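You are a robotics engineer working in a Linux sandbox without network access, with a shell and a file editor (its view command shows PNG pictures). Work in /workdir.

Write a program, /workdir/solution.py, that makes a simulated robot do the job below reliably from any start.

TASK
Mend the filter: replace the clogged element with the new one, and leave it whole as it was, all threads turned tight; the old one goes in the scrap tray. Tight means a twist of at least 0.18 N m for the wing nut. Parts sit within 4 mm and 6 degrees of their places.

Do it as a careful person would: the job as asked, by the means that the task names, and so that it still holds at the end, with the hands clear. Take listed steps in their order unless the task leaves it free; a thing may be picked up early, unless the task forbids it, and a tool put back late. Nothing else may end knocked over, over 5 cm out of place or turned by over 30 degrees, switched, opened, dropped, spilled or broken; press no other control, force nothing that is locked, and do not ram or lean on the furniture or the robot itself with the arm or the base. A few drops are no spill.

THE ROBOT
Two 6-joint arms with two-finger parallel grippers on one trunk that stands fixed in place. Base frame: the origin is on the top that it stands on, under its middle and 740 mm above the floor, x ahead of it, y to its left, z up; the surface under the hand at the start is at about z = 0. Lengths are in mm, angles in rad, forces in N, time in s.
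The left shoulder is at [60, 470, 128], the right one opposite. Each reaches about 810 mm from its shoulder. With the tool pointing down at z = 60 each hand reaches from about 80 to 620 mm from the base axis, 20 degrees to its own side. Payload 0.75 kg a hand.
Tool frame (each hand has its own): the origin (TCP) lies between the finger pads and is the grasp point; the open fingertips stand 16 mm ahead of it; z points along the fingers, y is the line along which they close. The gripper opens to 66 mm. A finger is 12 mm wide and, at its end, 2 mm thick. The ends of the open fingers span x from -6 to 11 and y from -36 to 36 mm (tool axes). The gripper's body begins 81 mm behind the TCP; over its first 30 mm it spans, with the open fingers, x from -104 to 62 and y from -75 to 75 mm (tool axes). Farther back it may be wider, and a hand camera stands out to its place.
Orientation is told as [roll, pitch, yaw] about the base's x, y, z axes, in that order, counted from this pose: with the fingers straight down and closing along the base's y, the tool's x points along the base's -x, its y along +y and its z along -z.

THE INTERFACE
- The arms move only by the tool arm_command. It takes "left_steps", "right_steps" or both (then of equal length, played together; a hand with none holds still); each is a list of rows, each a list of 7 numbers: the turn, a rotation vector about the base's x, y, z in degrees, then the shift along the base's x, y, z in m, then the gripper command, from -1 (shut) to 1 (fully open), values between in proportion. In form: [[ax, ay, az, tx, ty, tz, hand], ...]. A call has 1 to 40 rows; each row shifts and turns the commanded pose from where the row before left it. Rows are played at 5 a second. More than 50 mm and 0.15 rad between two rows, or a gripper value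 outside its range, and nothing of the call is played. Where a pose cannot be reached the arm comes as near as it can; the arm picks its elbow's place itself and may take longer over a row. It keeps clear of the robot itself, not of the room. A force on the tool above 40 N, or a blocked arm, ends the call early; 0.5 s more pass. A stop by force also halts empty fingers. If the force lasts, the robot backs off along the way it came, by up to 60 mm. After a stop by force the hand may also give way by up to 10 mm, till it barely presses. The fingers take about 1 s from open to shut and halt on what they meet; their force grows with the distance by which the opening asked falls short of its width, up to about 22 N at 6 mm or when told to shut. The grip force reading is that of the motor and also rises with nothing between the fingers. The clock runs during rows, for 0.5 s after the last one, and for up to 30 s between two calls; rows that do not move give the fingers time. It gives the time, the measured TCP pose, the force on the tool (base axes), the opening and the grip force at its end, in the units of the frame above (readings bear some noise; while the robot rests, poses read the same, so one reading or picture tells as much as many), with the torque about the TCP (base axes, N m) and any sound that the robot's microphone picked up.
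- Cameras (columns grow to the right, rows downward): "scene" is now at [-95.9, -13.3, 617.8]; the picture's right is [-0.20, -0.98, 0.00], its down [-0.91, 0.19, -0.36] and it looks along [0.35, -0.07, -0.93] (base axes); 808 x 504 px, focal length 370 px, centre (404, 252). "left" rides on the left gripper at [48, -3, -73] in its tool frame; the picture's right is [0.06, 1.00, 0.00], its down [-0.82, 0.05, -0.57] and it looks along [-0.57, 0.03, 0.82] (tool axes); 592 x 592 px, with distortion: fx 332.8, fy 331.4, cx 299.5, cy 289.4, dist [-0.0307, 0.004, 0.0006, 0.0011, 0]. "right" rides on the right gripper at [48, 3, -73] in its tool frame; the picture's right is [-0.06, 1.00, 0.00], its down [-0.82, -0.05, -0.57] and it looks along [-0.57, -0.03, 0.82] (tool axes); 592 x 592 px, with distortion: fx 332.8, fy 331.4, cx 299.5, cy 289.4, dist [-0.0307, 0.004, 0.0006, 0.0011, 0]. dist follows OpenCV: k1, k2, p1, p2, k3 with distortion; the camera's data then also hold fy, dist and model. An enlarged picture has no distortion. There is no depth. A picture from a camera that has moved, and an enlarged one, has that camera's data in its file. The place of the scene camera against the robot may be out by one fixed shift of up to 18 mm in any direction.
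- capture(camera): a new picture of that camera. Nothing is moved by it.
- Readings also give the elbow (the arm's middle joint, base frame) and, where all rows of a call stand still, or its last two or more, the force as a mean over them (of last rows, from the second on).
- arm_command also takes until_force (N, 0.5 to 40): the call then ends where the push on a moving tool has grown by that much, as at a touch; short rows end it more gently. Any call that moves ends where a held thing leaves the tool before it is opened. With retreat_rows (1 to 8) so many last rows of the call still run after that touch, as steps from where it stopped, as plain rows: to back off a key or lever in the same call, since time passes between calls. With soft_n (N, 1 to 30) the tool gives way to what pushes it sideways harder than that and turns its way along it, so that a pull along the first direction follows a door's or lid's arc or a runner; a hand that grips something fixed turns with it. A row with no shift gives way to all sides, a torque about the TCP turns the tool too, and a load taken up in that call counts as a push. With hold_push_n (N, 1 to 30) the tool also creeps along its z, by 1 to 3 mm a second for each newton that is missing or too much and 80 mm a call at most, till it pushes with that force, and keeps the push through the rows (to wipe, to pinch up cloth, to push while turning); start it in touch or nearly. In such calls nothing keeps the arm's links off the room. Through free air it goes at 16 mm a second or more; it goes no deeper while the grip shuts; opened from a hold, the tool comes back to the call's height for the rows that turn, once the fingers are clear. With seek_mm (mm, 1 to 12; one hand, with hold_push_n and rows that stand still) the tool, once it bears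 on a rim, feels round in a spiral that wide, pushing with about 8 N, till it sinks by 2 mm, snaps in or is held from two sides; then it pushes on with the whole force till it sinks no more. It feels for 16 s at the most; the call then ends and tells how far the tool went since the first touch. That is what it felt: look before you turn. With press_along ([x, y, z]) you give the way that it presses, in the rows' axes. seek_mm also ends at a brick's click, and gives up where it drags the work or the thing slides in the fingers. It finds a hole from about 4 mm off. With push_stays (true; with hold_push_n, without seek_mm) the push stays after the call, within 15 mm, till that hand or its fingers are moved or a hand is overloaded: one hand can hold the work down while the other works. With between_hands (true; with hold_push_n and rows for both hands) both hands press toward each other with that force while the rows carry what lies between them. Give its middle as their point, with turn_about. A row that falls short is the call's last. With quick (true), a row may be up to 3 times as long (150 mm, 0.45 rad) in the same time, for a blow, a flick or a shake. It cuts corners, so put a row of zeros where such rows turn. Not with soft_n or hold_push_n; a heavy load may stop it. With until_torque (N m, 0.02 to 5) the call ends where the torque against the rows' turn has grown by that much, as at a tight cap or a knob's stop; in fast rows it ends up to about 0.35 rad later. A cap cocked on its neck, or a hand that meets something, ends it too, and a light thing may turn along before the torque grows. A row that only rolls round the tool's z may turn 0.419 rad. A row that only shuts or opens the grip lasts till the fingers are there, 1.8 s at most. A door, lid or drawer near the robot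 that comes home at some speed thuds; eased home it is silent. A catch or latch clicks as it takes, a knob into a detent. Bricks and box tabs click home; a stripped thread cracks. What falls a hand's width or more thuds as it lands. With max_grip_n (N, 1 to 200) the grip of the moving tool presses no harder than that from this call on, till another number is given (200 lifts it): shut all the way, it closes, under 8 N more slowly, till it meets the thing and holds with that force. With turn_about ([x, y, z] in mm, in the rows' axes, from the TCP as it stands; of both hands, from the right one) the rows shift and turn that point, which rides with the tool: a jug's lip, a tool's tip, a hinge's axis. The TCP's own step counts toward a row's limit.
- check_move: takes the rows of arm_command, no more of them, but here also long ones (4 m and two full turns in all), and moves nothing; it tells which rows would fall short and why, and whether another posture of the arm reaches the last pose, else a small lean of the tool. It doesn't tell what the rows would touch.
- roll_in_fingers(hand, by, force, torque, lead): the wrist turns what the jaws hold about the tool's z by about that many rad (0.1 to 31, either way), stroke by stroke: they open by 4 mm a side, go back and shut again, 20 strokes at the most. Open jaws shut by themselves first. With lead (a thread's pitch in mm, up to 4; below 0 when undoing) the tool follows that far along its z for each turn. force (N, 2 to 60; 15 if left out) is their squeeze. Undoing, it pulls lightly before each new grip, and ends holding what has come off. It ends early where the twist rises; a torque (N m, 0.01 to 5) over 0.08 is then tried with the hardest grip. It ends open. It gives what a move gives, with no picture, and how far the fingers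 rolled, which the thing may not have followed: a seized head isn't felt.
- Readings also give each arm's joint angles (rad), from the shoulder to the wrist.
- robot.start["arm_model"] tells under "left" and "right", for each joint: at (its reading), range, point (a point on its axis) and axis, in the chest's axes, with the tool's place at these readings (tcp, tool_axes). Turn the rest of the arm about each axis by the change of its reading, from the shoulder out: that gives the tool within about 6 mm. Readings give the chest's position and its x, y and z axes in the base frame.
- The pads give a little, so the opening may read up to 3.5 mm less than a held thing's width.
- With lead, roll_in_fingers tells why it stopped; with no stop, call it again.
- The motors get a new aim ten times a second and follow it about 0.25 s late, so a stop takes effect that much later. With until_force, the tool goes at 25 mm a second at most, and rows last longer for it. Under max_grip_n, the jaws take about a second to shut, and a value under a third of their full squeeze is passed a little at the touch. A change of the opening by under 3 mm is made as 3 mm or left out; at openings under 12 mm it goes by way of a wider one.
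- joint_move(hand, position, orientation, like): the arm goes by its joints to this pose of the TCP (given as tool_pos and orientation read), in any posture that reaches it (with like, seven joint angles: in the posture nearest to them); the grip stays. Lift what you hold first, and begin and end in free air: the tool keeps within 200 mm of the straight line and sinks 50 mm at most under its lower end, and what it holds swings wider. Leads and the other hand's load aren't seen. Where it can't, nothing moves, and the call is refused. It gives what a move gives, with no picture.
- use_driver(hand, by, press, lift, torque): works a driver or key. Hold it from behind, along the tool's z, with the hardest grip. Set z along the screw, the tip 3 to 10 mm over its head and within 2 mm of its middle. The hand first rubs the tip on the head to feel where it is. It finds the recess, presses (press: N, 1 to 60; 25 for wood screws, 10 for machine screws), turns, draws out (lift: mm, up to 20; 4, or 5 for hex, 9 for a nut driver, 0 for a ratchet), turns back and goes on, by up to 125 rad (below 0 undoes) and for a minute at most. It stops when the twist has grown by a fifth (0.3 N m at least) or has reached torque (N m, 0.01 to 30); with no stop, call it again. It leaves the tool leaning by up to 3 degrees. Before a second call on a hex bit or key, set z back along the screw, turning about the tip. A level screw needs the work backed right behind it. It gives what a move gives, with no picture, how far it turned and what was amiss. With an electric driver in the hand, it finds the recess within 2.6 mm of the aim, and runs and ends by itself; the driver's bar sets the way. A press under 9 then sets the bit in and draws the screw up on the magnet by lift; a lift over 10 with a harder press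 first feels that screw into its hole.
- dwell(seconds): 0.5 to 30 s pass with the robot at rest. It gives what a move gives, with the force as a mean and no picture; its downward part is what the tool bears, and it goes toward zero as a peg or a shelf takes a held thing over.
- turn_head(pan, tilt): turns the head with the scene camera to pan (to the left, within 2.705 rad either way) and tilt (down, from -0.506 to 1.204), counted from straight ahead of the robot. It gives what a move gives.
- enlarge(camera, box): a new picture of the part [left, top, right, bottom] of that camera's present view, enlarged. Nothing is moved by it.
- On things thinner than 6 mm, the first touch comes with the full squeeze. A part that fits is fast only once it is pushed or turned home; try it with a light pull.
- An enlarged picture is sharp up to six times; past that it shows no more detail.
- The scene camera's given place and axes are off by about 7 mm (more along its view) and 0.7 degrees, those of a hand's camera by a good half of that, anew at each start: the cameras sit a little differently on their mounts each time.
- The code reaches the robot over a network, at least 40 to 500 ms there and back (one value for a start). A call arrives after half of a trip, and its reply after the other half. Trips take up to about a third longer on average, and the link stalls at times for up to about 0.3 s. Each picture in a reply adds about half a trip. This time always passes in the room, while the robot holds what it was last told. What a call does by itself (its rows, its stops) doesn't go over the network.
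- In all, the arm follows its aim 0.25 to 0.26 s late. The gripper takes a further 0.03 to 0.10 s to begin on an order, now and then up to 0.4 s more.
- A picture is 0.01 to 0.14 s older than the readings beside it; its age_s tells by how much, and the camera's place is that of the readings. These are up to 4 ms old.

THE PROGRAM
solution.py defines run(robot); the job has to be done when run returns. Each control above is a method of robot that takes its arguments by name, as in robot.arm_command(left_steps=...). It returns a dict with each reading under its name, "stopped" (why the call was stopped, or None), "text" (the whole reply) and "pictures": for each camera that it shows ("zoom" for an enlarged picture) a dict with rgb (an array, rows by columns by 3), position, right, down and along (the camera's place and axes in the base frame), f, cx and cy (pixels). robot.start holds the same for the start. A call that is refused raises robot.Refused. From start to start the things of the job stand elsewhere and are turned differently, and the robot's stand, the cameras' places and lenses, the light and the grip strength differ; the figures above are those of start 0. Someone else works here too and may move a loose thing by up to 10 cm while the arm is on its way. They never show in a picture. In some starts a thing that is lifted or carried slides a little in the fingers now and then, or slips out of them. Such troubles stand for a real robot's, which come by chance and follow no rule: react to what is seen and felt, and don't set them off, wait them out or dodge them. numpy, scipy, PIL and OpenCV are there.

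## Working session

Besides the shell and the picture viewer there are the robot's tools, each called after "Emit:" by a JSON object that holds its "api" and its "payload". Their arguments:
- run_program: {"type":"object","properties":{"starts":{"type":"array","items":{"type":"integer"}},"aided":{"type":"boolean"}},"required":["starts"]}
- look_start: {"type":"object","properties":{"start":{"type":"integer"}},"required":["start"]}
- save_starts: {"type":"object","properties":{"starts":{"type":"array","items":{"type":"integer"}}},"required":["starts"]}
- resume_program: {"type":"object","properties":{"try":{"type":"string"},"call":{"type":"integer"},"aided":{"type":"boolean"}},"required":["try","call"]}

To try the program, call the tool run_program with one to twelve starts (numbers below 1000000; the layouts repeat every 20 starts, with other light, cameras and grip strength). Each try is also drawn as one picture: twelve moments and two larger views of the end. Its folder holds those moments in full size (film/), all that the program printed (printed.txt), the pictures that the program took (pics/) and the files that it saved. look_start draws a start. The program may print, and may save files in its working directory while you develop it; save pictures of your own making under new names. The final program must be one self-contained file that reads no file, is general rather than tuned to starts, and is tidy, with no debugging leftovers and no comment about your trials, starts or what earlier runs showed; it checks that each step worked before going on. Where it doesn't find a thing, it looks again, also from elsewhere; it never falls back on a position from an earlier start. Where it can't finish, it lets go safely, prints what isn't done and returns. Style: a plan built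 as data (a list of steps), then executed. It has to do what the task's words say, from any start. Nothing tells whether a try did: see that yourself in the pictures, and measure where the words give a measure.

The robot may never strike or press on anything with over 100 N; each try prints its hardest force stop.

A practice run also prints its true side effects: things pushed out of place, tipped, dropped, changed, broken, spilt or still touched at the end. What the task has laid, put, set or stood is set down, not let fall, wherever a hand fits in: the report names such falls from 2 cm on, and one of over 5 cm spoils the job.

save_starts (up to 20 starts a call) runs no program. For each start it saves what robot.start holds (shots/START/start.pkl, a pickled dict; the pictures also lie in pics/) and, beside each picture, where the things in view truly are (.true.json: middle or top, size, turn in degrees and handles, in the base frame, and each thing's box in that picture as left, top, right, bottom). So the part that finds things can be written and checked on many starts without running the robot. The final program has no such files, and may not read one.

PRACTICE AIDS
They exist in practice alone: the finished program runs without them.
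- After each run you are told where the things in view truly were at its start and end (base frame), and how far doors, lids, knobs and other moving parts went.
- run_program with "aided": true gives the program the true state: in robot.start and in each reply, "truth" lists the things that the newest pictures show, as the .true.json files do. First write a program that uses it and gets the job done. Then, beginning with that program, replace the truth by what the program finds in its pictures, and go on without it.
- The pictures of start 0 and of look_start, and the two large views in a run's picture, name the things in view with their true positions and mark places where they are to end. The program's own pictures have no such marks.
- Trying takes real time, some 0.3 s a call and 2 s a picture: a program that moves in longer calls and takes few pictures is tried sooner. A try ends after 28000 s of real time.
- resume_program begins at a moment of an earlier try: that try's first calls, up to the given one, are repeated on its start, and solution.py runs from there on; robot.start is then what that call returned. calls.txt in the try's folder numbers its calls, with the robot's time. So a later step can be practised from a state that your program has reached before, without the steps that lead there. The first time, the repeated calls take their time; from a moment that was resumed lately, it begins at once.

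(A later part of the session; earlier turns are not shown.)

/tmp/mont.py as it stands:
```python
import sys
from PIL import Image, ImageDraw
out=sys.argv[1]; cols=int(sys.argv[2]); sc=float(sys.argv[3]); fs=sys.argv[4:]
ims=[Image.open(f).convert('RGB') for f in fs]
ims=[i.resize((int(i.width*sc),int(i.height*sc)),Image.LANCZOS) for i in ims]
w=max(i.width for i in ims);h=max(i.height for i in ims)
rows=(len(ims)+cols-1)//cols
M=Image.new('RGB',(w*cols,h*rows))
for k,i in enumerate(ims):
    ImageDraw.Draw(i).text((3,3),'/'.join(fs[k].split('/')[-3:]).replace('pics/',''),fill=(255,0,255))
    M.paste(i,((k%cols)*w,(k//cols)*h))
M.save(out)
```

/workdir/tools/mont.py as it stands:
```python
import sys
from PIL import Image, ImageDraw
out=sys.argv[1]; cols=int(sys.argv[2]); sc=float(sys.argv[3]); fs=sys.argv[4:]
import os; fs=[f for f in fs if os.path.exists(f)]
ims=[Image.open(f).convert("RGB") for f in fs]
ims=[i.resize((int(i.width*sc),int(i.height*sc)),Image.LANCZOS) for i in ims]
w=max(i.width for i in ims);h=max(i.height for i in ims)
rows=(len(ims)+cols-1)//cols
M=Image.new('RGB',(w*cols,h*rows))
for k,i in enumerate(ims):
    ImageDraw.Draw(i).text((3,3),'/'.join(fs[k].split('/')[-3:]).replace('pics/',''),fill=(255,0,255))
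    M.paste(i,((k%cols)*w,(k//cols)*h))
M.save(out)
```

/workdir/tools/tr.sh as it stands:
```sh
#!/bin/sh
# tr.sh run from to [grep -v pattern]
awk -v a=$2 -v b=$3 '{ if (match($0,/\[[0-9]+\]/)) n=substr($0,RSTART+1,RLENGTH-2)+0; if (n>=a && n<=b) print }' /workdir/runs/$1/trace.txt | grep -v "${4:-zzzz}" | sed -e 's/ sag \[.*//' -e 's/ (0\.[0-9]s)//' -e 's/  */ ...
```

```bash
cd /workdir && W=200 sh tools/tr.sh 029_start111 443 517 'search_table\|see_load\|sight cover share 0.[0-3]' | head -50; echo; W=220 sh tools/tr.sh 029_start113 505 660 'search_table\|see_load\|sight cover share 0.[0-2]' | head -60
```

```text
 [443] 748s search_stud cover share 0.78 moved [-0.2 -0.4 0. ] at [191.6 3.8 0. ] tilt [-0.2 -0.3] yaw 0 TRUE[443] [19.0, 126.0] z[-3.0, 83.0] yaw-136.0 tilt90
 [443] 748s search_stud cover share 0.03 moved [-1.2 -0. 0.7] at [190.5 3.8 76.7] tilt [-0.1 -0. ] yaw -2 TRUE[443] [19.0, 126.0] z[-3.0, 83.0] yaw-136.0 tilt90
 route cover [-10.2 151. 39. ] tilt 90 yaw -46 None None
 route cover [-10.2 151. 39. ] tilt 90 yaw -46 None ('left', 0, -46)
 [446] 757s cross miss [ 1.6 1.2 -1.4] l at [ 36. 106.3 131.6] yaw -46 J6 0.85 o 65.6 F [ 0.8 4.8 -0.7] M [0.06, 0.0, -0.06] off [-9.5 1.6 -2. ]
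 [447] 757s sight cover share 0.87 moved [-1.6 3.8 3.6] at [-11.7 154.7 45.3] tilt 95 yaw -46 TRUE[447] [19.0, 126.0] z[-3.0, 83.0] yaw-136.0 tilt90
 [448] 759s settle miss [ 0.4 0.1 -0.4] l at [ 33.4 108.8 103.6] yaw -46 J6 0.86 o 65.6 F [ 0.9 -0.3 2.6] M [0.07, -0.02, -0.06] off [-9.5 1.6 -2. ]
 [449] 759s sight cover share 0.79 moved [-0.4 -0.4 3.1] at [-12. 154.1 44.4] tilt 94 yaw -46 TRUE[449] [19.0, 126.0] z[-3.0, 83.0] yaw-136.0 tilt90
 [457] 771s ease_to True miss [ 0.8 -0.7 -0.4] l at [ 33.7 107.4 38.6] yaw -45 J6 0.87 o 65.6 F [-0.1 -1.6 2.8] M [0.13, 0.0, -0.01] off [-9.5 1.6 -2. ]
 [459] 773s settle miss [0.2 0. 1.4] l at [ 33.1 108.1 40.4] yaw -46 J6 0.86 o 65.6 F [-0.2 -3.7 -2.1] M [-0.08, 0.04, 0.04] off [-9.5 1.6 -2. ]
 [460] 773s sight cover share 0.81 moved [3.3 1.3 0.3] at [ -9.3 154.5 38.7] tilt 89 yaw -44 TRUE[460] [22.0, 130.0] z[0.0, 78.0] yaw-45.0 tilt90
 [462] 776s settle miss [-0.5 -0.7 -1.4] l at [ 36.9 109. 37.6] yaw -44 J6 0.88 o 65.6 F [ 0.3 5.4 -0.5] M [-0.09, 0.01, -0.08] off [-9.5 1.6 -2. ]
 [464] 779s opening l at [ 37.3 108.8 37.7] yaw -44 J6 0.89 o 30.4 F [-0.3 1.3 -0.3] M [-0.11, -0.02, 0.01] off [-9.5 1.6 -2. ]
 landing {'onward': True} (array([ 0., 220., 0.]), 0, -75)
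 [467] 786s cross miss [-0.4 2. -1.7] l at [ 7.5 192.4 116. ] yaw -75 J6 0.46 o 29.8 F [ 0.7 -0.1 1.3] M [0.04, -0.02, 0.06] load [ -9.2 254.8 117.3] [ 14.9 -55.3] off [-9.5 1.6 -2. ]
 [469] 788s settle miss [ 1.1 -1.7 0.2] l at [ 9. 188.7 51.9] yaw -75 J6 0.46 o 29.2 F [-0.1 -1.7 3.9] M [0.1, -0.03, -0.01] load [ -7.7 251.1 52.8] [ 14.8 -55.3] off [-9.5 1.6 -2. ]
 [470] STOP row 11 (left hand): UF | [] [16.9, 187.0, 33.6] [0.7, 0.9, 0.2] [-0.12, 0.04, -0.04]
 [471] STOP row 3 (left hand): UF | [] [17.0, 186.9, 33.5] [0.3, 1.5, -0.4] [-0.1, 0.02, 0.04]
 [471] 793s touch_down True l at [ 7.5 188.5 31.5] yaw -75 J6 0.47 o 29.2 F [ 0.3 1.5 -0.4] M [-0.1, 0.02, 0.04] load [ -9.1 250.9 32.5] [ 14.8 -55.4] off [-9.5 1.6 -2. ]
 [472] 794s opening l at [ 8.1 189.5 31.4] yaw -75 J6 0.47 o 66.0 F [-0.6 3.6 0.2] M [-0.06, 0.07, 0.09] load [ -8.5 251.9 32.7] [ 14.7 -55.4] off [-9.5 1.6 -2. ]
 [475] 797s sight cover share 0.74 moved [13.6 11. 0.2] at [ 6. 262.2 41.4] tilt 94 yaw -78 TRUE[475] [21.0, 226.0] z[-12.0, 91.0] yaw11.0 tilt90
 route cover [ 5.4 262.8 39. ] tilt 90 yaw -78 None ('left', -44, -78)
 [476] 802s cross miss [-0.3 -2.1 0.4] l at [ 18.9 198.2 133.4] yaw -78 J6 0.25 o 66.0 F [-0.1 6.5 -1. ] M [-0.11, -0.11, 0.04] off [-9.5 1.6 -2. ]
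 [477] 802s sight cover share 0.60 moved [ 2.8 -1.3 3.6] at [ 9.5 261.8 43. ] tilt 91 yaw -80 TRUE[477] [21.0, 226.0] z[-12.0, 91.0] yaw11.0 tilt90
 [477] 802s sight cover share 0.61 moved [ 2.8 -1.3 3.6] at [ 9.5 261.8 43. ] tilt 91 yaw -80 TRUE[477] [21.0, 226.0] z[-12.0, 91.0] yaw11.0 tilt90
 [478] 805s settle miss [-1.7 -0.6 -0.3] l at [ 19.3 198.4 103.7] yaw -80 J6 0.20 o 66.0 F [-0.5 -1.6 2.6] M [0.08, -0.01, 0.03] off [-9.5 1.6 -2. ]
 [479] 805s sight cover share 0.57 moved [-0.3 -0.7 3.4] at [ 9.3 261.3 42.7] tilt 91 yaw -80 TRUE[479] [21.0, 226.0] z[-12.0, 91.0] yaw11.0 tilt90
 [487] 816s ease_to True miss [-0.2 0.3 0.6] l at [ 20.6 198.9 39.6] yaw -80 J6 0.17 o 66.0 F [-0.3 0.1 2.1] M [0.12, -0.09, 0.01] off [-9.5 1.6 -2. ]
 [487] 816s settle miss [-0.2 0.3 0.6] l at [ 20.6 198.9 39.6] yaw -80 J6 0.17 o 66.0 F [-0.3 0.1 2.1] M [0.12, -0.09, 0.01] off [-9.5 1.6 -2. ]
 [488] 816s sight cover share 0.53 moved [-4.8 3.3 2.1] at [ 7.3 265.3 41.1] tilt 90 yaw -84 TRUE[488] [18.0, 229.0] z[-12.0, 91.0] yaw7.0 tilt90
 [489] STOP None | [] [30.0, 197.4, 41.1] [0.0, -1.5, 2.1] [0.12, -0.04, 0.06]
 the hand met something on its way
 route cover [ 7.3 265.7 39. ] tilt 90 yaw -84 None ('left', -44, -84)
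 [491] 823s cross miss [-0.3 0.1 -0.9] l at [ 13.5 202.1 132.1] yaw -85 J6 0.17 o 66.0 F [-0.3 -2.2 -0.8] M [0.11, 0.04, 0.06] off [-9.5 1.6 -2. ]
 [492] 823s sight cover share 0.65 moved [ 2.2 -0.7 3.8] at [ 9.6 265. 43.1] tilt 91 yaw -84 TRUE[492] [18.0, 230.0] z[-12.0, 91.0] yaw7.0 tilt90
 [492] 823s sight cover share 0.64 moved [ 2.2 -0.7 3.8] at [ 9.6 265. 43.1] tilt 91 yaw -84 TRUE[492] [18.0, 230.0] z[-12.0, 91.0] yaw7.0 tilt90
 [493] 826s settle miss [0.5 0.4 0.7] l at [ 16.6 201.9 104.7] yaw -84 J6 0.16 o 66.0 F [-0.2 -1.1 2.7] M [0.09, 0.0, 0.09] off [-9.5 1.6 -2. ]
 [494] 826s sight cover share 0.55 moved [-0.9 -0.2 3.2] at [ 8.9 265. 42.7] tilt 91 yaw -84 TRUE[494] [18.0, 230.0] z[-12.0, 91.0] yaw7.0 tilt90
 [502] STOP None | [] [25.3, 199.8, 48.1] [0.3, -1.1, 2.2] [0.12, -0.02, 0.02]
 [502] 837s ease_to False miss [ 0.5 -0.1 7.1] l at [ 15.8 201.4 46.1] yaw -84 J6 0.15 o 66.0 F [ 0.3 -1.1 2.2] M [0.12, -0.02, 0.02] off [-9.5 1.6 -2. ]
 the fingers do not get down beside the cover
 route cover [ 9. 265.2 39. ] tilt 90 yaw -84 None ('left', -44, -84)
 [504] 843s cross miss [-1.2 1.3 0.1] l at [ 14.1 202.8 133.1] yaw -85 J6 0.18 o 66.0 F [ 0.2 2.1 -1.5] M [-0.14, 0.0, -0.02] off [-9.5 1.6 -2. ]
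 [505] 843s sight cover share 0.62 moved [-1.6 2.7 3.6] at [ 9.6 268. 43. ] tilt 91 yaw -88 TRUE[505] [16.0, 232.0] z[-12.0, 91.0] yaw3.0 tilt90
 [505] 843s sight cover share 0.62 moved [-1.6 2.7 3.6] at [ 9.6 268. 43. ] tilt 91 yaw -88 TRUE[505] [16.0, 232.0] z[-12.0, 91.0] yaw3.0 tilt90
 [506] 846s settle miss [-0.7 -0.2 -0.7] l at [ 11.2 204.1 103.3] yaw -88 J6 0.13 o 66.0 F [ 0.1 -1.3 1.9] M [0.1, -0.04, 0.09] off [-9.5 1.6 -2. ]
 [507] 846s sight cover share 0.55 moved [-0.9 -0.5 2.8] at [ 8.9 267.8 42.3] tilt 91 yaw -88 TRUE[507] [16.0, 232.0] z[-12.0, 91.0] yaw3.0 tilt90
 [515] STOP None | [] [21.0, 201.4, 48.9] [0.9, -0.1, 1.3] [0.03, -0.07, 0.05]
 [515] 857s ease_to False miss [ 0.3 -1. 7.9] l at [ 11.5 203. 46.9] yaw -88 J6 0.12 o 66.0 F [ 0.9 -0.1 1.3] M [0.03, -0.07, 0.05] off [-9.5 1.6 -2. ]
 the fingers do not get down beside the cover

 [506] 806s pin share 0.92 moved [ 0.1 0.2 -0.6] at [298.6 -81.4 -0.6] tilt [-0.1 -0.1] yaw -0 
 [506] 806s sight spring share 0.90 moved [-0.8 0.8 0.1] at [297.5 -80.8 106.1] tilt [-0.1 -0.1] yaw 1 TRUE[219] [300.0, -100.0] z[106.0, 122.0] yaw-90.0 tilt0
put the cover back
=== STEP 8 at call 506, t=806.4
 route cover [ 112.2 -180.8 60. ] tilt 135 yaw -43 None ('right', np.float64(9.0), -43)
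 [507] 814s cross miss [0.3 3. 3.9] r at [ 122.4 -137.2 146.4] yaw -43 J6 2.15 o 66.0 F [0.7 5.4 0.5] M [0.04, 0.0, 0.06] off [-3.2 22.5 -0.6]
 [508] 814s sight cover share 0.65 moved [-10.9 -8.1 3.7] at [ 99.3 -196.6 66.1] tilt 141 yaw -24 TRUE[219] [300.0, -100.0] z[76.0, 144.0] yaw-90.0 tilt0
 [508] 814s sight cover share 0.33 moved [-6.5 -7.7 -0.6] at [ 89.5 -209.2 38.7] tilt 91 yaw 7 TRUE[219] [300.0, -100.0] z[76.0, 144.0] yaw-90.0 tilt0
 [508] 814s sight cover share 0.65 moved [-10.9 -8.1 3.7] at [ 99.3 -196.6 66.1] tilt 141 yaw -21 TRUE[219] [300.0, -100.0] z[76.0, 144.0] yaw-90.0 tilt0
 [509] 817s settle miss [0.5 0.8 3.9] r at [ 114.1 -166.2 117.4] yaw -24 J6 1.87 o 66.0 F [0.3 5.5 0.2] M [-0.03, 0.05, -0.09] off [-3.2 22.5 -0.6]
 [510] 817s sight cover share 0.64 moved [-1.6 4.8 3.9] at [ 100.1 -197.3 65.8] tilt 140 yaw -23 TRUE[219] [300.0, -100.0] z[76.0, 144.0] yaw-90.0 tilt0
 [517] 827s ease_to True miss [-0.8 1.8 -1.7] r at [ 114. -164.3 59.7] yaw -23 J6 1.90 o 66.0 F [-0.1 0.5 2.5] M [-0.04, 0.04, 0.0] off [-3.2 22.5 -0.6]
 [519] 830s settle miss [-0.3 -0.3 0.8] r at [ 114.5 -166.4 62.2] yaw -23 J6 1.89 o 66.0 F [ 0. 4.1 -1.5] M [0.08, 0.03, -0.05] off [-3.2 22.5 -0.6]
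 [520] 830s sight cover share 0.59 moved [-2.5 4.8 2.8] at [ 101.3 -196.4 64.6] tilt 140 yaw -23 TRUE[219] [300.0, -100.0] z[76.0, 144.0] yaw-90.0 tilt0
 [524] 835s settle miss [ 0.3 -1.1 -1.5] r at [ 117.3 -167.6 59.9] yaw -23 J6 1.89 o 66.0 F [-1.8 1.3 2.4] M [-0.08, -0.01, -0.07] off [-3.2 22.5 -0.6]
 [526] 838s opening r at [ 117.2 -167.5 59.8] yaw -23 J6 1.88 o 6.9 F [ 0.2 1.3 -0.1] M [-0.02, -0.06, 0.01] off [-3.2 22.5 -0.6]
 landing {'onward': True} (array([140., -60., 0.]), 54, 45)
 [529] 846s cross miss [ 2.4 -1.3 -4.8] r at [ 92.8 -60.5 113.5] yaw 45 J6 1.89 o 6.3 F [0.1 0.5 0.7] M [-0.02, 0.1, 0.02] load [118.3 -85.4 114.3] [40.6 40.4] off [-3.2 22.5 -0.6]
 [531] STOP row 6 (right hand): the held thing left the tool; the commanded pose is now the measured one | [] [89.1, -80.2, 55.0] [-0.3, 1.7, 3.6] [-0.02, -0.08, -0.01]
 the hand met something on its way
 landing {'onward': True} (array([ 60., -100., 0.]), 54, 60)
 the cover has slipped out of the fingers
 [533] 854s opening r at [ 12. -111.4 116.2] yaw 60 J6 1.93 o 11.9 F [ 0.1 -0.3 -0.7] M [0.01, 0.01, -0.11] off [-3.2 22.5 -0.6]
 [536] 859s opening r at [ -2.2 -141. 142.8] yaw 60 J6 1.82 o 65.3 F [-1. 1.8 -1.7] M [0.03, 0.04, 0.07] off [-3.2 22.5 -0.6]
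 [537] 866s cross miss [-3.1 0. 0.9] r at [ 203.7 -409.9 350.3] yaw 46 J6 -0.63 o 65.3 F [-3.1 0.7 -4.1] M [-0.04, -0.09, -0.06] off [-3.2 22.5 -0.6]
 [539] 866s search_stud cover share 0.74 moved [-0. -0.5 -0.4] at [298.8 -81.6 -0.4] tilt [-0.4 -0.4] yaw -0 TRUE[219] [300.0, -100.0] z[76.0, 144.0] yaw-90.0 tilt0
 [539] 866s search_stud cover share 0.02 moved [-1.3 -0. -0.4] at [297. -81.7 75.6] tilt [ 0. -0.] yaw 0 TRUE[219] [300.0, -100.0] z[76.0, 144.0] yaw-90.0 tilt0
 [545] 871s search_stud cover share 0.74 moved [-0.3 -3.3 1. ] at [298.7 -84.7 1. ] tilt [-0.6 -0.2] yaw -0 TRUE[219] [300.0, -100.0] z[76.0, 144.0] yaw-90.0 tilt0
 [545] 871s search_stud cover share 0.02 moved [-1.9 -1. -1.2] at [296.5 -82.4 74.8] tilt [-0.2 -0.3] yaw 0 TRUE[219] [300.0, -100.0] z[76.0, 144.0] yaw-90.0 tilt0
 [554] 881s search_stud cover share 0.73 moved [-1.9 1. -3. ] at [296.5 -80.1 -3. ] tilt [-0.1 -0.5] yaw -0 TRUE[219] [300.0, -100.0] z[76.0, 144.0] yaw-90.0 tilt0
 [554] 881s search_stud cover share 0.02 moved [-1.4 -0.1 -0.3] at [297. -81.7 75.7] tilt [-0. -0.1] yaw 1 TRUE[219] [300.0, -100.0] z[76.0, 144.0] yaw-90.0 tilt0
 [562] 890s search_stud cover share 0.59 moved [ 4.1 -9. -6.2] at [303.3 -90.3 -6.2] tilt [-0.7 -0.3] yaw -0 TRUE[219] [300.0, -100.0] z[76.0, 144.0] yaw-90.0 tilt0
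 [562] 890s search_stud cover share 0.04 moved [-1.5 1.9 -0.1] at [296.8 -79.7 75.9] tilt [ 0. -0.1] yaw 0 TRUE[219] [300.0, -100.0] z[76.0, 144.0] yaw-90.0 tilt0
 [568] 897s search_stud cover share 0.00 moved [ 0. -0. 0.] at [298.3 -81.7 0. ] tilt [0. 0.] yaw 0 TRUE[219] [300.0, -100.0] z[76.0, 144.0] yaw-90.0 tilt0
 [568] 897s search_stud cover share 0.00 moved [0. 0. 0.] at [298.3 -81.7 76. ] tilt [0. 0.] yaw -0 TRUE[219] [300.0, -100.0] z[76.0, 144.0] yaw-90.0 tilt0
 [571] 904s cross miss [-1.5 -0.8 -1. ] r at [ 265.5 -133.6 289. ] yaw 59 J6 -0.12 o 65.3 F [-3.8 -6.4 -4.9] M [0.03, -0.06, 0.01] off [-3.2 22.5 -0.6]
 [573] 904s search_stud cover share 0.95 moved [-0.7 -0.9 2.8] at [297.7 -82.5 2.8] tilt [ 0. -0.1] yaw 0 TRUE[219] [300.0, -100.0] z[76.0, 144.0] yaw-90.0 tilt0
 [573] 904s search_stud cover share 0.03 moved [-1. -1.3 -0.4] at [297.3 -83. 75.6] tilt [ 0.1 -0.1] yaw -5 TRUE[219] [300.0, -100.0] z[76.0, 144.0] yaw-90.0 tilt0
 [575] 909s cross miss [-1.6 -1. 1. ] r at [ 265.4 -133.8 291. ] yaw 134 J6 -1.42 o 65.3 F [ 1.1 1.7 -0.7] M [0.08, -0.06, -0.08] off [-3.2 22.5 -0.6]
 [577] 909s search_stud cover share 0.95 moved [0.1 1.6 3.5] at [298.8 -79.2 3.5] tilt [-0.3 -0.7] yaw 0 TRUE[219] [300.0, -100.0] z[76.0, 144.0] yaw-90.0 tilt0
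 [577] 909s search_stud cover share 0.03 moved [-0.1 -1.1 0.5] at [298.1 -82.6 76.5] tilt [ 0.2 -0.2] yaw 2 TRUE[219] [300.0, -100.0] z[76.0, 144.0] yaw-90.0 tilt0
 [580] 916s cross miss [ 2.6 1.6 -3.1] r at [ 269.6 -131.2 286.9] yaw -153 J6 -2.72 o 65.3 F [-2.8 -3.7 -3. ] M [0.05, -0.05, -0.06] off [-3.2 22.5 -0.6]
 [582] 916s search_stud cover share 0.99 moved [-2. 2.9 4.1] at [295.7 -77.4 4.1] tilt [ 0.5 -1.2] yaw 0 TRUE[582] [141.0, -216.0] z[-19.0, 93.0] yaw129.0 tilt140
 [582] 916s search_stud cover share 0.08 moved [-2.6 -0.6 -0.5] at [295.6 -82.4 75.5] tilt [0.2 0.2] yaw -2 TRUE[582] [141.0, -216.0] z[-19.0, 93.0] yaw129.0 tilt140
 [585] 928s cross miss [-2.2 -0.4 0.2] r at [ 264.8 -133.2 290.2] yaw -16 J6 1.19 o 65.3 F [4.7 5.9 3.2] M [-0.08, 0.01, 0.05] off [-3.2 22.5 -0.6]
 [587] 928s search_stud cover share 0.96 moved [-3.2 -0.7 2.5] at [294.5 -82.3 2.5] tilt [ 0.5 -0. ] yaw 0 TRUE[585] [141.0, -216.0] z[-19.0, 93.0] yaw129.0 tilt140
 [587] 928s search_stud cover share 0.02 moved [-2. -0.4 -2.3] at [296.7 -82.2 73.7] tilt [-0.5 0.2] yaw 2 TRUE[585] [141.0, -216.0] z[-19.0, 93.0] yaw129.0 tilt140
 [591] 936s cross miss [ 1.4 0. -2.1] r at [ 268.4 -132.8 287.9] yaw -91 J6 2.48 o 65.3 F [-3.4 -4.4 -2.8] M [-0.01, -0.05, 0.04] off [-3.2 22.5 -0.6]
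 [593] 936s search_stud cover share 0.97 moved [-3.7 1.7 3.3] at [293.5 -78.8 3.3] tilt [ 0.9 -1. ] yaw 0 TRUE[585] [141.0, -216.0] z[-19.0, 93.0] yaw129.0 tilt140
 [593] 936s search_stud cover share 0.19 moved [-3.3 0.5 -0.3] at [295. -81.1 75.7] tilt [-0. -0.1] yaw -0 TRUE[585] [141.0, -216.0] z[-19.0, 93.0] yaw129.0 tilt140
 [596] 945s cross miss [-4.1 -1.1 3.2] r at [ 202.7 -411. 352.6] yaw 45 J6 -0.62 o 65.3 F [ 0.6 0.9 -3.1] M [0.02, -0.07, -0.06] off [-3.2 22.5 -0.6]
 [597] 951s cross miss [ 0.7 0.9 -2.1] l at [227.3 85.3 287.9] yaw -67 J6 0.01 o 65.7 F [-2.2 6.5 -4.1] M [0.03, -0.04, 0.09] off [-3.2 22.5 -0.6]
 [599] 951s search_stud cover share 0.78 moved [-4.2 2.2 4.5] at [293.7 -80.6 4.6] tilt [0.4 0.9] yaw -0 TRUE[585] [141.0, -216.0] z[-19.0, 93.0] yaw129.0 tilt140
 [599] 951s search_stud cover share 0.04 moved [-0.6 1.4 0.6] at [297.7 -80.2 76.6] tilt [ 0.1 -0.1] yaw -1 TRUE[585] [141.0, -216.0] z[-19.0, 93.0] yaw129.0 tilt140
 [602] 958s cross miss [ 0.5 -0.2 -1.6] l at [227.1 84.2 288.4] yaw 8 J6 1.32 o 65.7 F [ 1.9 -4.1 2.6] M [0.04, 0.01, -0.09] off [-3.2 22.5 -0.6]
 [604] 958s search_stud cover share 0.91 moved [-2.6 6.9 3. ] at [296. -75.2 3. ] tilt [-0.2 0.4] yaw -0 TRUE[585] [141.0, -216.0] z[-19.0, 93.0] yaw129.0 tilt140
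 [604] 958s search_stud cover share 0.05 moved [-0.6 0.4 0.9] at [297.6 -81.2 76.9] tilt [ 0.2 -0. ] yaw -0 TRUE[585] [141.0, -216.0] z[-19.0, 93.0] yaw129.0 tilt140
 [608] 966s cross miss [-1.4 1.4 6. ] l at [225.2 85.8 296. ] yaw 82 J6 2.61 o 65.7 F [-2.5 3.6 -5.3] M [-0.06, 0.02, -0.08] off [-3.2 22.5 -0.6]
 [610] 966s search_stud cover share 0.96 moved [-6.4 9.3 1.4] at [291. -72. 1.4] tilt [ 0.8 -0.3] yaw -0 TRUE[585] [141.0, -216.0] z[-19.0, 93.0] yaw129.0 tilt140
 [610] 966s search_stud cover share 0.00 moved [0. 0. 0.] at [298.3 -81.7 76. ] tilt [0. 0.] yaw -0 TRUE[585] [141.0, -216.0] z[-19.0, 93.0] yaw129.0 tilt140
```

View /workdir/runs/029_start113/film.png

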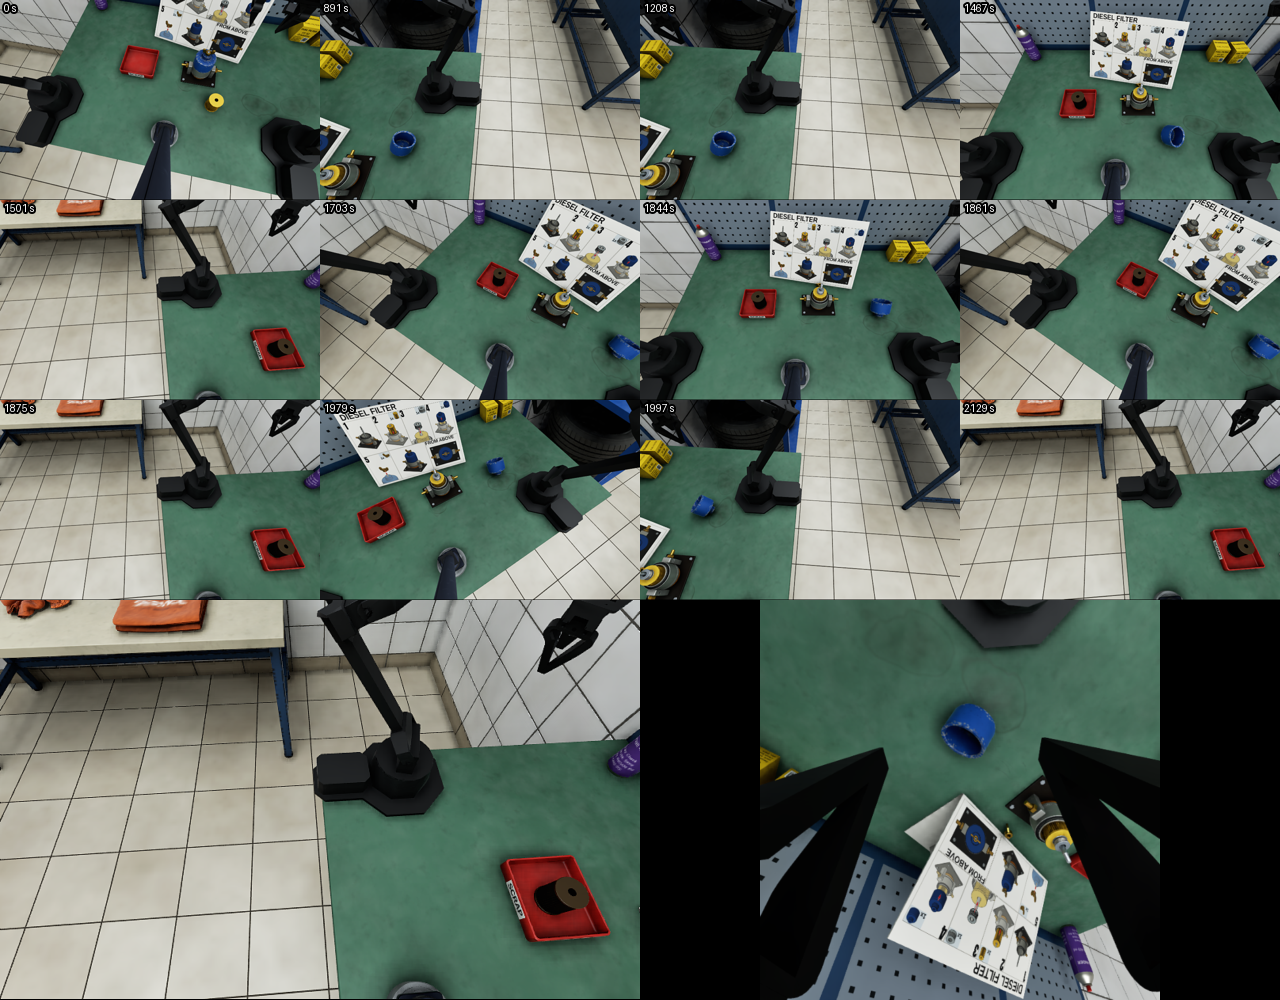

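```bash
cd /workdir && grep -E "search_table cover|sight cover|^  the|route|cross.*r at" runs/029_start113/trace.txt | awk '{ if (match($0,/\[[0-9]+\]/)) n=substr($0,RSTART+1,RLENGTH-2)+0; if (n>=537 && n<=1060) print }' | grep -v "share 0.[0-2]\|cross" | sed -e 's/  */ /g' -e 's/ ([0-9.]*s)//' | cut -c1-190 | head -70
```

```text
 [541] 866s search_table cover share 0.31 moved [-5.1 16.8 4.6] at [ 135.2 -227.4 43. ] tilt 89 yaw 83 TRUE[219] [300.0, -100.0] z[76.0, 144.0] yaw-90.0 tilt0
 [541] 866s search_table cover share 0.59 moved [-1.3 13.7 5.6] at [ 125.4 -211.6 67. ] tilt 138 yaw 49 TRUE[219] [300.0, -100.0] z[76.0, 144.0] yaw-90.0 tilt0
 [548] 871s search_table cover share 0.60 moved [-2.4 12.1 6. ] at [ 125.3 -215.2 67.1] tilt 138 yaw 48 TRUE[219] [300.0, -100.0] z[76.0, 144.0] yaw-90.0 tilt0
 [556] 881s search_table cover share 0.33 moved [-4.2 16.7 -0. ] at [ 130.2 -226.2 38.8] tilt 90 yaw 77 TRUE[219] [300.0, -100.0] z[76.0, 144.0] yaw-90.0 tilt0
 [556] 881s search_table cover share 0.58 moved [-2. 15.3 4.1] at [ 122.6 -209.3 65.5] tilt 138 yaw 48 TRUE[219] [300.0, -100.0] z[76.0, 144.0] yaw-90.0 tilt0
 [564] 890s search_table cover share 0.55 moved [-5. 10.1 6. ] at [ 123. -219.7 67.2] tilt 138 yaw 47 TRUE[219] [300.0, -100.0] z[76.0, 144.0] yaw-90.0 tilt0
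 [565] 890s search_table cover share 0.31 moved [ 6.7 14.4 11.7] at [ 484.7 -192.7 50.2] tilt 89 yaw 160 TRUE[219] [300.0, -100.0] z[76.0, 144.0] yaw-90.0 tilt0
 [565] 890s search_table cover share 0.54 moved [17. 5. 15.6] at [ 445.7 -164.4 75.5] tilt 135 yaw -65 TRUE[219] [300.0, -100.0] z[76.0, 144.0] yaw-90.0 tilt0
 [565] 890s search_table cover share 0.51 moved [16.6 13.1 14. ] at [ 453.6 -181. 82. ] tilt [0.2 0. ] yaw 1 TRUE[219] [300.0, -100.0] z[76.0, 144.0] yaw-90.0 tilt0
 [579] 909s search_table cover share 0.40 moved [ 8.5 10.1 5.3] at [ 127. -211.7 66.1] tilt 137 yaw 46 TRUE[219] [300.0, -100.0] z[76.0, 144.0] yaw-90.0 tilt0
 [584] 916s search_table cover share 0.48 moved [7.8 8.5 6.1] at [ 124.6 -210. 67.1] tilt 137 yaw 48 TRUE[584] [141.0, -216.0] z[-19.0, 93.0] yaw129.0 tilt140
 [590] 928s search_table cover share 0.33 moved [-28.3 5.6 3.2] at [ 132.8 -211.3 3.2] tilt [-0.1 0. ] yaw 0 TRUE[585] [141.0, -216.0] z[-19.0, 93.0] yaw129.0 tilt140
 [590] 928s search_table cover share 0.44 moved [-24.4 6.2 -0.1] at [ 110.7 -187.1 38.8] tilt 90 yaw -38 TRUE[585] [141.0, -216.0] z[-19.0, 93.0] yaw129.0 tilt140
 [590] 928s search_table cover share 0.49 moved [-27.4 10.5 1.8] at [ 125.7 -181.5 61.8] tilt 135 yaw -66 TRUE[585] [141.0, -216.0] z[-19.0, 93.0] yaw129.0 tilt140
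 [595] 936s search_table cover share 0.38 moved [10.5 9.5 5. ] at [ 124. -210.1 66.3] tilt 138 yaw 49 TRUE[585] [141.0, -216.0] z[-19.0, 93.0] yaw129.0 tilt140
 [617] 977s search_table cover share 0.33 moved [21.1 8.6 1.4] at [ 112.2 -219.5 61.1] tilt 134 yaw 49 TRUE[585] [141.0, -216.0] z[-19.0, 93.0] yaw129.0 tilt140
 route cover [ 125.3 -215.1 60. ] tilt 135 yaw 48 None ('right', np.float64(9.0), 48)
 [624] 998s sight cover share 0.57 moved [-0. -3.5 3.2] at [ 126.2 -216.7 65.1] tilt 140 yaw 48 TRUE[585] [141.0, -216.0] z[-19.0, 93.0] yaw129.0 tilt140
 [624] 998s sight cover share 0.31 moved [ -0.7 -5.5 -12.9] at [ 140.2 -197.4 -12.5] tilt [ 0.6 -8.9] yaw 0 TRUE[585] [141.0, -216.0] z[-19.0, 93.0] yaw129.0 tilt140
 [624] 998s sight cover share 0.33 moved [-12. -10.1 -2.7] at [ 153.7 -183.7 34.9] tilt 88 yaw -136 TRUE[585] [141.0, -216.0] z[-19.0, 93.0] yaw129.0 tilt140
 [624] 998s sight cover share 0.57 moved [-0. -3.5 3.2] at [ 126.2 -216.7 65.1] tilt 140 yaw 46 TRUE[585] [141.0, -216.0] z[-19.0, 93.0] yaw129.0 tilt140
 [624] 998s sight cover share 0.39 moved [-6.8 -8.3 -2.2] at [ 131.1 -209.9 65.4] tilt [5.6 7.6] yaw -3 TRUE[585] [141.0, -216.0] z[-19.0, 93.0] yaw129.0 tilt140
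 [626] 1001s sight cover share 0.58 moved [-2.5 -3.5 2.3] at [ 126.5 -215.9 64.3] tilt 140 yaw 47 TRUE[585] [141.0, -216.0] z[-19.0, 93.0] yaw129.0 tilt140
 [637] 1016s sight cover share 0.37 moved [-3.5 -0.3 -4. ] at [ 127.5 -215.3 57. ] tilt 138 yaw 57 TRUE[585] [141.0, -216.0] z[-19.0, 93.0] yaw129.0 tilt140
 the cover is not where it was
 [643] 1023s search_table cover share 0.60 moved [-1.2 13.8 5.9] at [ 125.3 -211.6 67.2] tilt 138 yaw 49 TRUE[585] [141.0, -216.0] z[-19.0, 93.0] yaw129.0 tilt140
 [651] 1030s search_table cover share 0.61 moved [-2.4 12.2 6. ] at [ 125.2 -215.2 67.2] tilt 138 yaw 49 TRUE[585] [141.0, -216.0] z[-19.0, 93.0] yaw129.0 tilt140
 [659] 1040s search_table cover share 0.32 moved [-4.2 16.9 0.4] at [ 130.1 -226. 39.3] tilt 90 yaw 77 TRUE[585] [141.0, -216.0] z[-19.0, 93.0] yaw129.0 tilt140
 [659] 1040s search_table cover share 0.58 moved [-1.9 15.3 4.1] at [ 122.5 -209.2 65.6] tilt 138 yaw 48 TRUE[585] [141.0, -216.0] z[-19.0, 93.0] yaw129.0 tilt140
 [666] 1048s search_table cover share 0.57 moved [-5.1 10.1 6.1] at [ 123.1 -219.8 67.3] tilt 138 yaw 47 TRUE[585] [141.0, -216.0] z[-19.0, 93.0] yaw129.0 tilt140
 [667] 1048s search_table cover share 0.30 moved [ 6.8 14.2 11.3] at [ 485.1 -193.4 49.9] tilt 89 yaw 159 TRUE[585] [141.0, -216.0] z[-19.0, 93.0] yaw129.0 tilt140
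 [667] 1048s search_table cover share 0.52 moved [17. 5.6 15.5] at [ 443.7 -165.1 75.5] tilt 135 yaw -59 TRUE[585] [141.0, -216.0] z[-19.0, 93.0] yaw129.0 tilt140
 [667] 1048s search_table cover share 0.45 moved [15.9 13.1 14.1] at [ 453.4 -180.9 82.1] tilt [ 0.2 -0.1] yaw 1 TRUE[585] [141.0, -216.0] z[-19.0, 93.0] yaw129.0 tilt140
 [681] 1068s search_table cover share 0.39 moved [ 8.6 10.1 5.4] at [ 126.4 -211.5 66.3] tilt 137 yaw 46 TRUE[585] [141.0, -216.0] z[-19.0, 93.0] yaw129.0 tilt140
 [686] 1075s search_table cover share 0.49 moved [8. 8.5 6. ] at [ 124.8 -209.7 67. ] tilt 137 yaw 48 TRUE[686] [141.0, -216.0] z[-19.0, 93.0] yaw129.0 tilt140
 [692] 1086s search_table cover share 0.46 moved [-23.7 7.3 3.2] at [ 111. -186.3 42.1] tilt 90 yaw -37 TRUE[687] [141.0, -216.0] z[-19.0, 93.0] yaw129.0 tilt140
 [692] 1086s search_table cover share 0.43 moved [-24.8 20.1 0.5] at [ 122. -218. 60.5] tilt 135 yaw 51 TRUE[687] [141.0, -216.0] z[-19.0, 93.0] yaw129.0 tilt140
 [697] 1094s search_table cover share 0.37 moved [10.2 9.2 4.8] at [ 124. -209.7 66.1] tilt 138 yaw 49 TRUE[687] [141.0, -216.0] z[-19.0, 93.0] yaw129.0 tilt140
 [720] 1137s search_table cover share 0.32 moved [22.1 9.2 2. ] at [ 112.9 -218.2 61.6] tilt 134 yaw 49 TRUE[687] [141.0, -216.0] z[-19.0, 93.0] yaw129.0 tilt140
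 route cover [ 125.2 -215.1 60. ] tilt 135 yaw 49 None ('right', np.float64(9.0), 49)
 [727] 1158s sight cover share 0.58 moved [ 0.5 -3.6 3.2] at [ 126.5 -216.6 65.1] tilt 140 yaw 47 TRUE[687] [141.0, -216.0] z[-19.0, 93.0] yaw129.0 tilt140
 [727] 1158s sight cover share 0.32 moved [-2. -7.4 -6.6] at [ 139.4 -198.1 -5.9] tilt [ -0.5 -10.7] yaw 1 TRUE[687] [141.0, -216.0] z[-19.0, 93.0] yaw129.0 tilt140
 [727] 1158s sight cover share 0.35 moved [-11.3 -10.3 -2.9] at [ 152.7 -182.2 34.5] tilt 87 yaw -132 TRUE[687] [141.0, -216.0] z[-19.0, 93.0] yaw129.0 tilt140
 [727] 1158s sight cover share 0.57 moved [ 0.5 -3.6 3.2] at [ 126.5 -216.6 65.1] tilt 140 yaw 45 TRUE[687] [141.0, -216.0] z[-19.0, 93.0] yaw129.0 tilt140
 [727] 1158s sight cover share 0.36 moved [-6.6 -8.1 -2.4] at [ 131.6 -209.4 65.2] tilt [4.9 7.2] yaw -4 TRUE[687] [141.0, -216.0] z[-19.0, 93.0] yaw129.0 tilt140
 [729] 1161s sight cover share 0.60 moved [-2.2 -3. 2.9] at [ 126.8 -215.2 64.8] tilt 140 yaw 45 TRUE[687] [141.0, -216.0] z[-19.0, 93.0] yaw129.0 tilt140
 [739] 1174s sight cover share 0.38 moved [-0.3 -5. 0.6] at [ 126.7 -214.7 62.2] tilt 139 yaw 41 TRUE[687] [141.0, -216.0] z[-19.0, 93.0] yaw129.0 tilt140
 the cover is not where it was
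 [745] 1181s search_table cover share 0.32 moved [-5.1 16.9 4.8] at [ 135.1 -227.4 43.2] tilt 89 yaw 83 TRUE[687] [141.0, -216.0] z[-19.0, 93.0] yaw129.0 tilt140
 [745] 1181s search_table cover share 0.60 moved [-1.4 13.8 5.8] at [ 125.4 -211.6 67.1] tilt 138 yaw 49 TRUE[687] [141.0, -216.0] z[-19.0, 93.0] yaw129.0 tilt140
 [753] 1188s search_table cover share 0.59 moved [-2.2 12.1 5.6] at [ 125.3 -215.2 66.7] tilt 138 yaw 48 TRUE[687] [141.0, -216.0] z[-19.0, 93.0] yaw129.0 tilt140
 [761] 1197s search_table cover share 0.31 moved [-4.2 16.8 0.1] at [ 130.1 -226.2 39. ] tilt 90 yaw 77 TRUE[687] [141.0, -216.0] z[-19.0, 93.0] yaw129.0 tilt140
 [761] 1197s search_table cover share 0.58 moved [-2. 15.3 4.1] at [ 122.6 -209.3 65.5] tilt 138 yaw 49 TRUE[687] [141.0, -216.0] z[-19.0, 93.0] yaw129.0 tilt140
 [769] 1206s search_table cover share 0.56 moved [-5.3 10.1 6.3] at [ 123. -219.8 67.5] tilt 138 yaw 47 TRUE[687] [141.0, -216.0] z[-19.0, 93.0] yaw129.0 tilt140
 [770] 1206s search_table cover share 0.30 moved [ 7. 14.3 11.2] at [ 485.2 -193.3 49.8] tilt 89 yaw 160 TRUE[687] [141.0, -216.0] z[-19.0, 93.0] yaw129.0 tilt140
 [770] 1206s search_table cover share 0.58 moved [17.3 6.1 15.5] at [ 443.4 -165. 75.5] tilt 135 yaw -58 TRUE[687] [141.0, -216.0] z[-19.0, 93.0] yaw129.0 tilt140
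 [770] 1206s search_table cover share 0.45 moved [16.5 13.1 13.9] at [ 453.8 -181.1 81.9] tilt [0.1 0. ] yaw 1 TRUE[687] [141.0, -216.0] z[-19.0, 93.0] yaw129.0 tilt140
 [784] 1226s search_table cover share 0.39 moved [ 8.6 10.2 5.1] at [ 126.8 -211.5 65.9] tilt 137 yaw 46 TRUE[687] [141.0, -216.0] z[-19.0, 93.0] yaw129.0 tilt140
 [789] 1232s search_table cover share 0.49 moved [8.1 8.4 6. ] at [ 124.4 -209.9 67. ] tilt 137 yaw 48 TRUE[789] [141.0, -216.0] z[-19.0, 93.0] yaw129.0 tilt140
 [795] 1244s search_table cover share 0.45 moved [-23.8 8. 4.1] at [ 112.2 -185.2 43. ] tilt 90 yaw -38 TRUE[790] [141.0, -216.0] z[-19.0, 93.0] yaw129.0 tilt140
 [795] 1244s search_table cover share 0.45 moved [-28. 10.2 2.1] at [ 125.9 -181.7 62. ] tilt 135 yaw -66 TRUE[790] [141.0, -216.0] z[-19.0, 93.0] yaw129.0 tilt140
 [800] 1252s search_table cover share 0.40 moved [10.5 9.3 5.7] at [ 123.6 -209.9 67. ] tilt 138 yaw 49 TRUE[790] [141.0, -216.0] z[-19.0, 93.0] yaw129.0 tilt140
 the cover is not to be seen
 [833] 1314s search_table cover share 0.32 moved [-5.4 17.1 5.4] at [ 134.8 -227.1 43.9] tilt 89 yaw 83 TRUE[790] [141.0, -216.0] z[-19.0, 93.0] yaw129.0 tilt140
 [833] 1314s search_table cover share 0.61 moved [-1.4 13.8 5.8] at [ 125.4 -211.5 67.2] tilt 138 yaw 49 TRUE[790] [141.0, -216.0] z[-19.0, 93.0] yaw129.0 tilt140
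 [840] 1320s search_table cover share 0.61 moved [-2.2 12. 5.8] at [ 125.2 -215.2 67. ] tilt 138 yaw 49 TRUE[790] [141.0, -216.0] z[-19.0, 93.0] yaw129.0 tilt140
 [847] 1329s search_table cover share 0.32 moved [-4. 16.7 -0. ] at [ 130.2 -226.2 38.9] tilt 90 yaw 77 TRUE[790] [141.0, -216.0] z[-19.0, 93.0] yaw129.0 tilt140
 [847] 1329s search_table cover share 0.57 moved [-1.9 15.2 4.1] at [ 122.6 -209.4 65.5] tilt 138 yaw 49 TRUE[790] [141.0, -216.0] z[-19.0, 93.0] yaw129.0 tilt140
 [854] 1337s search_table cover share 0.56 moved [-5.3 10.1 6.4] at [ 122.9 -219.7 67.6] tilt 138 yaw 47 TRUE[790] [141.0, -216.0] z[-19.0, 93.0] yaw129.0 tilt140
 [855] 1337s search_table cover share 0.31 moved [ 6.8 14.1 11.4] at [ 485.1 -192.9 49.9] tilt 89 yaw 160 TRUE[790] [141.0, -216.0] z[-19.0, 93.0] yaw129.0 tilt140
```

```bash
cd /workdir && D=runs/029_start113/dbg; ls $D | grep -E "^0(541|565|584|590|624|626|637)_"; python3 tools/mont.py /tmp/m.png 3 0.85 $(ls $D/0541*search_table* | sed -n 3p) $(ls $D/0565*search_table* | sed -n 3p) $(ls $D/0584*search_table* | sed -n 3p) $(ls $D/0624*sight* | head -1) $D/0626*sight* $D/0637*sight*
```

```text
0541_330_search_table.jpg
0541_331_search_table.jpg
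0541_332_search_table.jpg
0541_333_search_table.jpg
0565_384_search_table.jpg
0565_385_search_table.jpg
0565_386_search_table.jpg
0565_387_search_table.jpg
0584_404_search_table.jpg
0584_405_search_table.jpg
0584_406_search_table.jpg
0584_407_search_table.jpg
0590_414_search_table.jpg
0590_415_search_table.jpg
0590_416_search_table.jpg
0590_417_search_table.jpg
0624_454_sight.jpg
0624_455_sight.jpg
0624_456_sight.jpg
0624_457_sight.jpg
0624_458_sight.jpg
0626_459_sight.jpg
0637_460_sight.jpg
```

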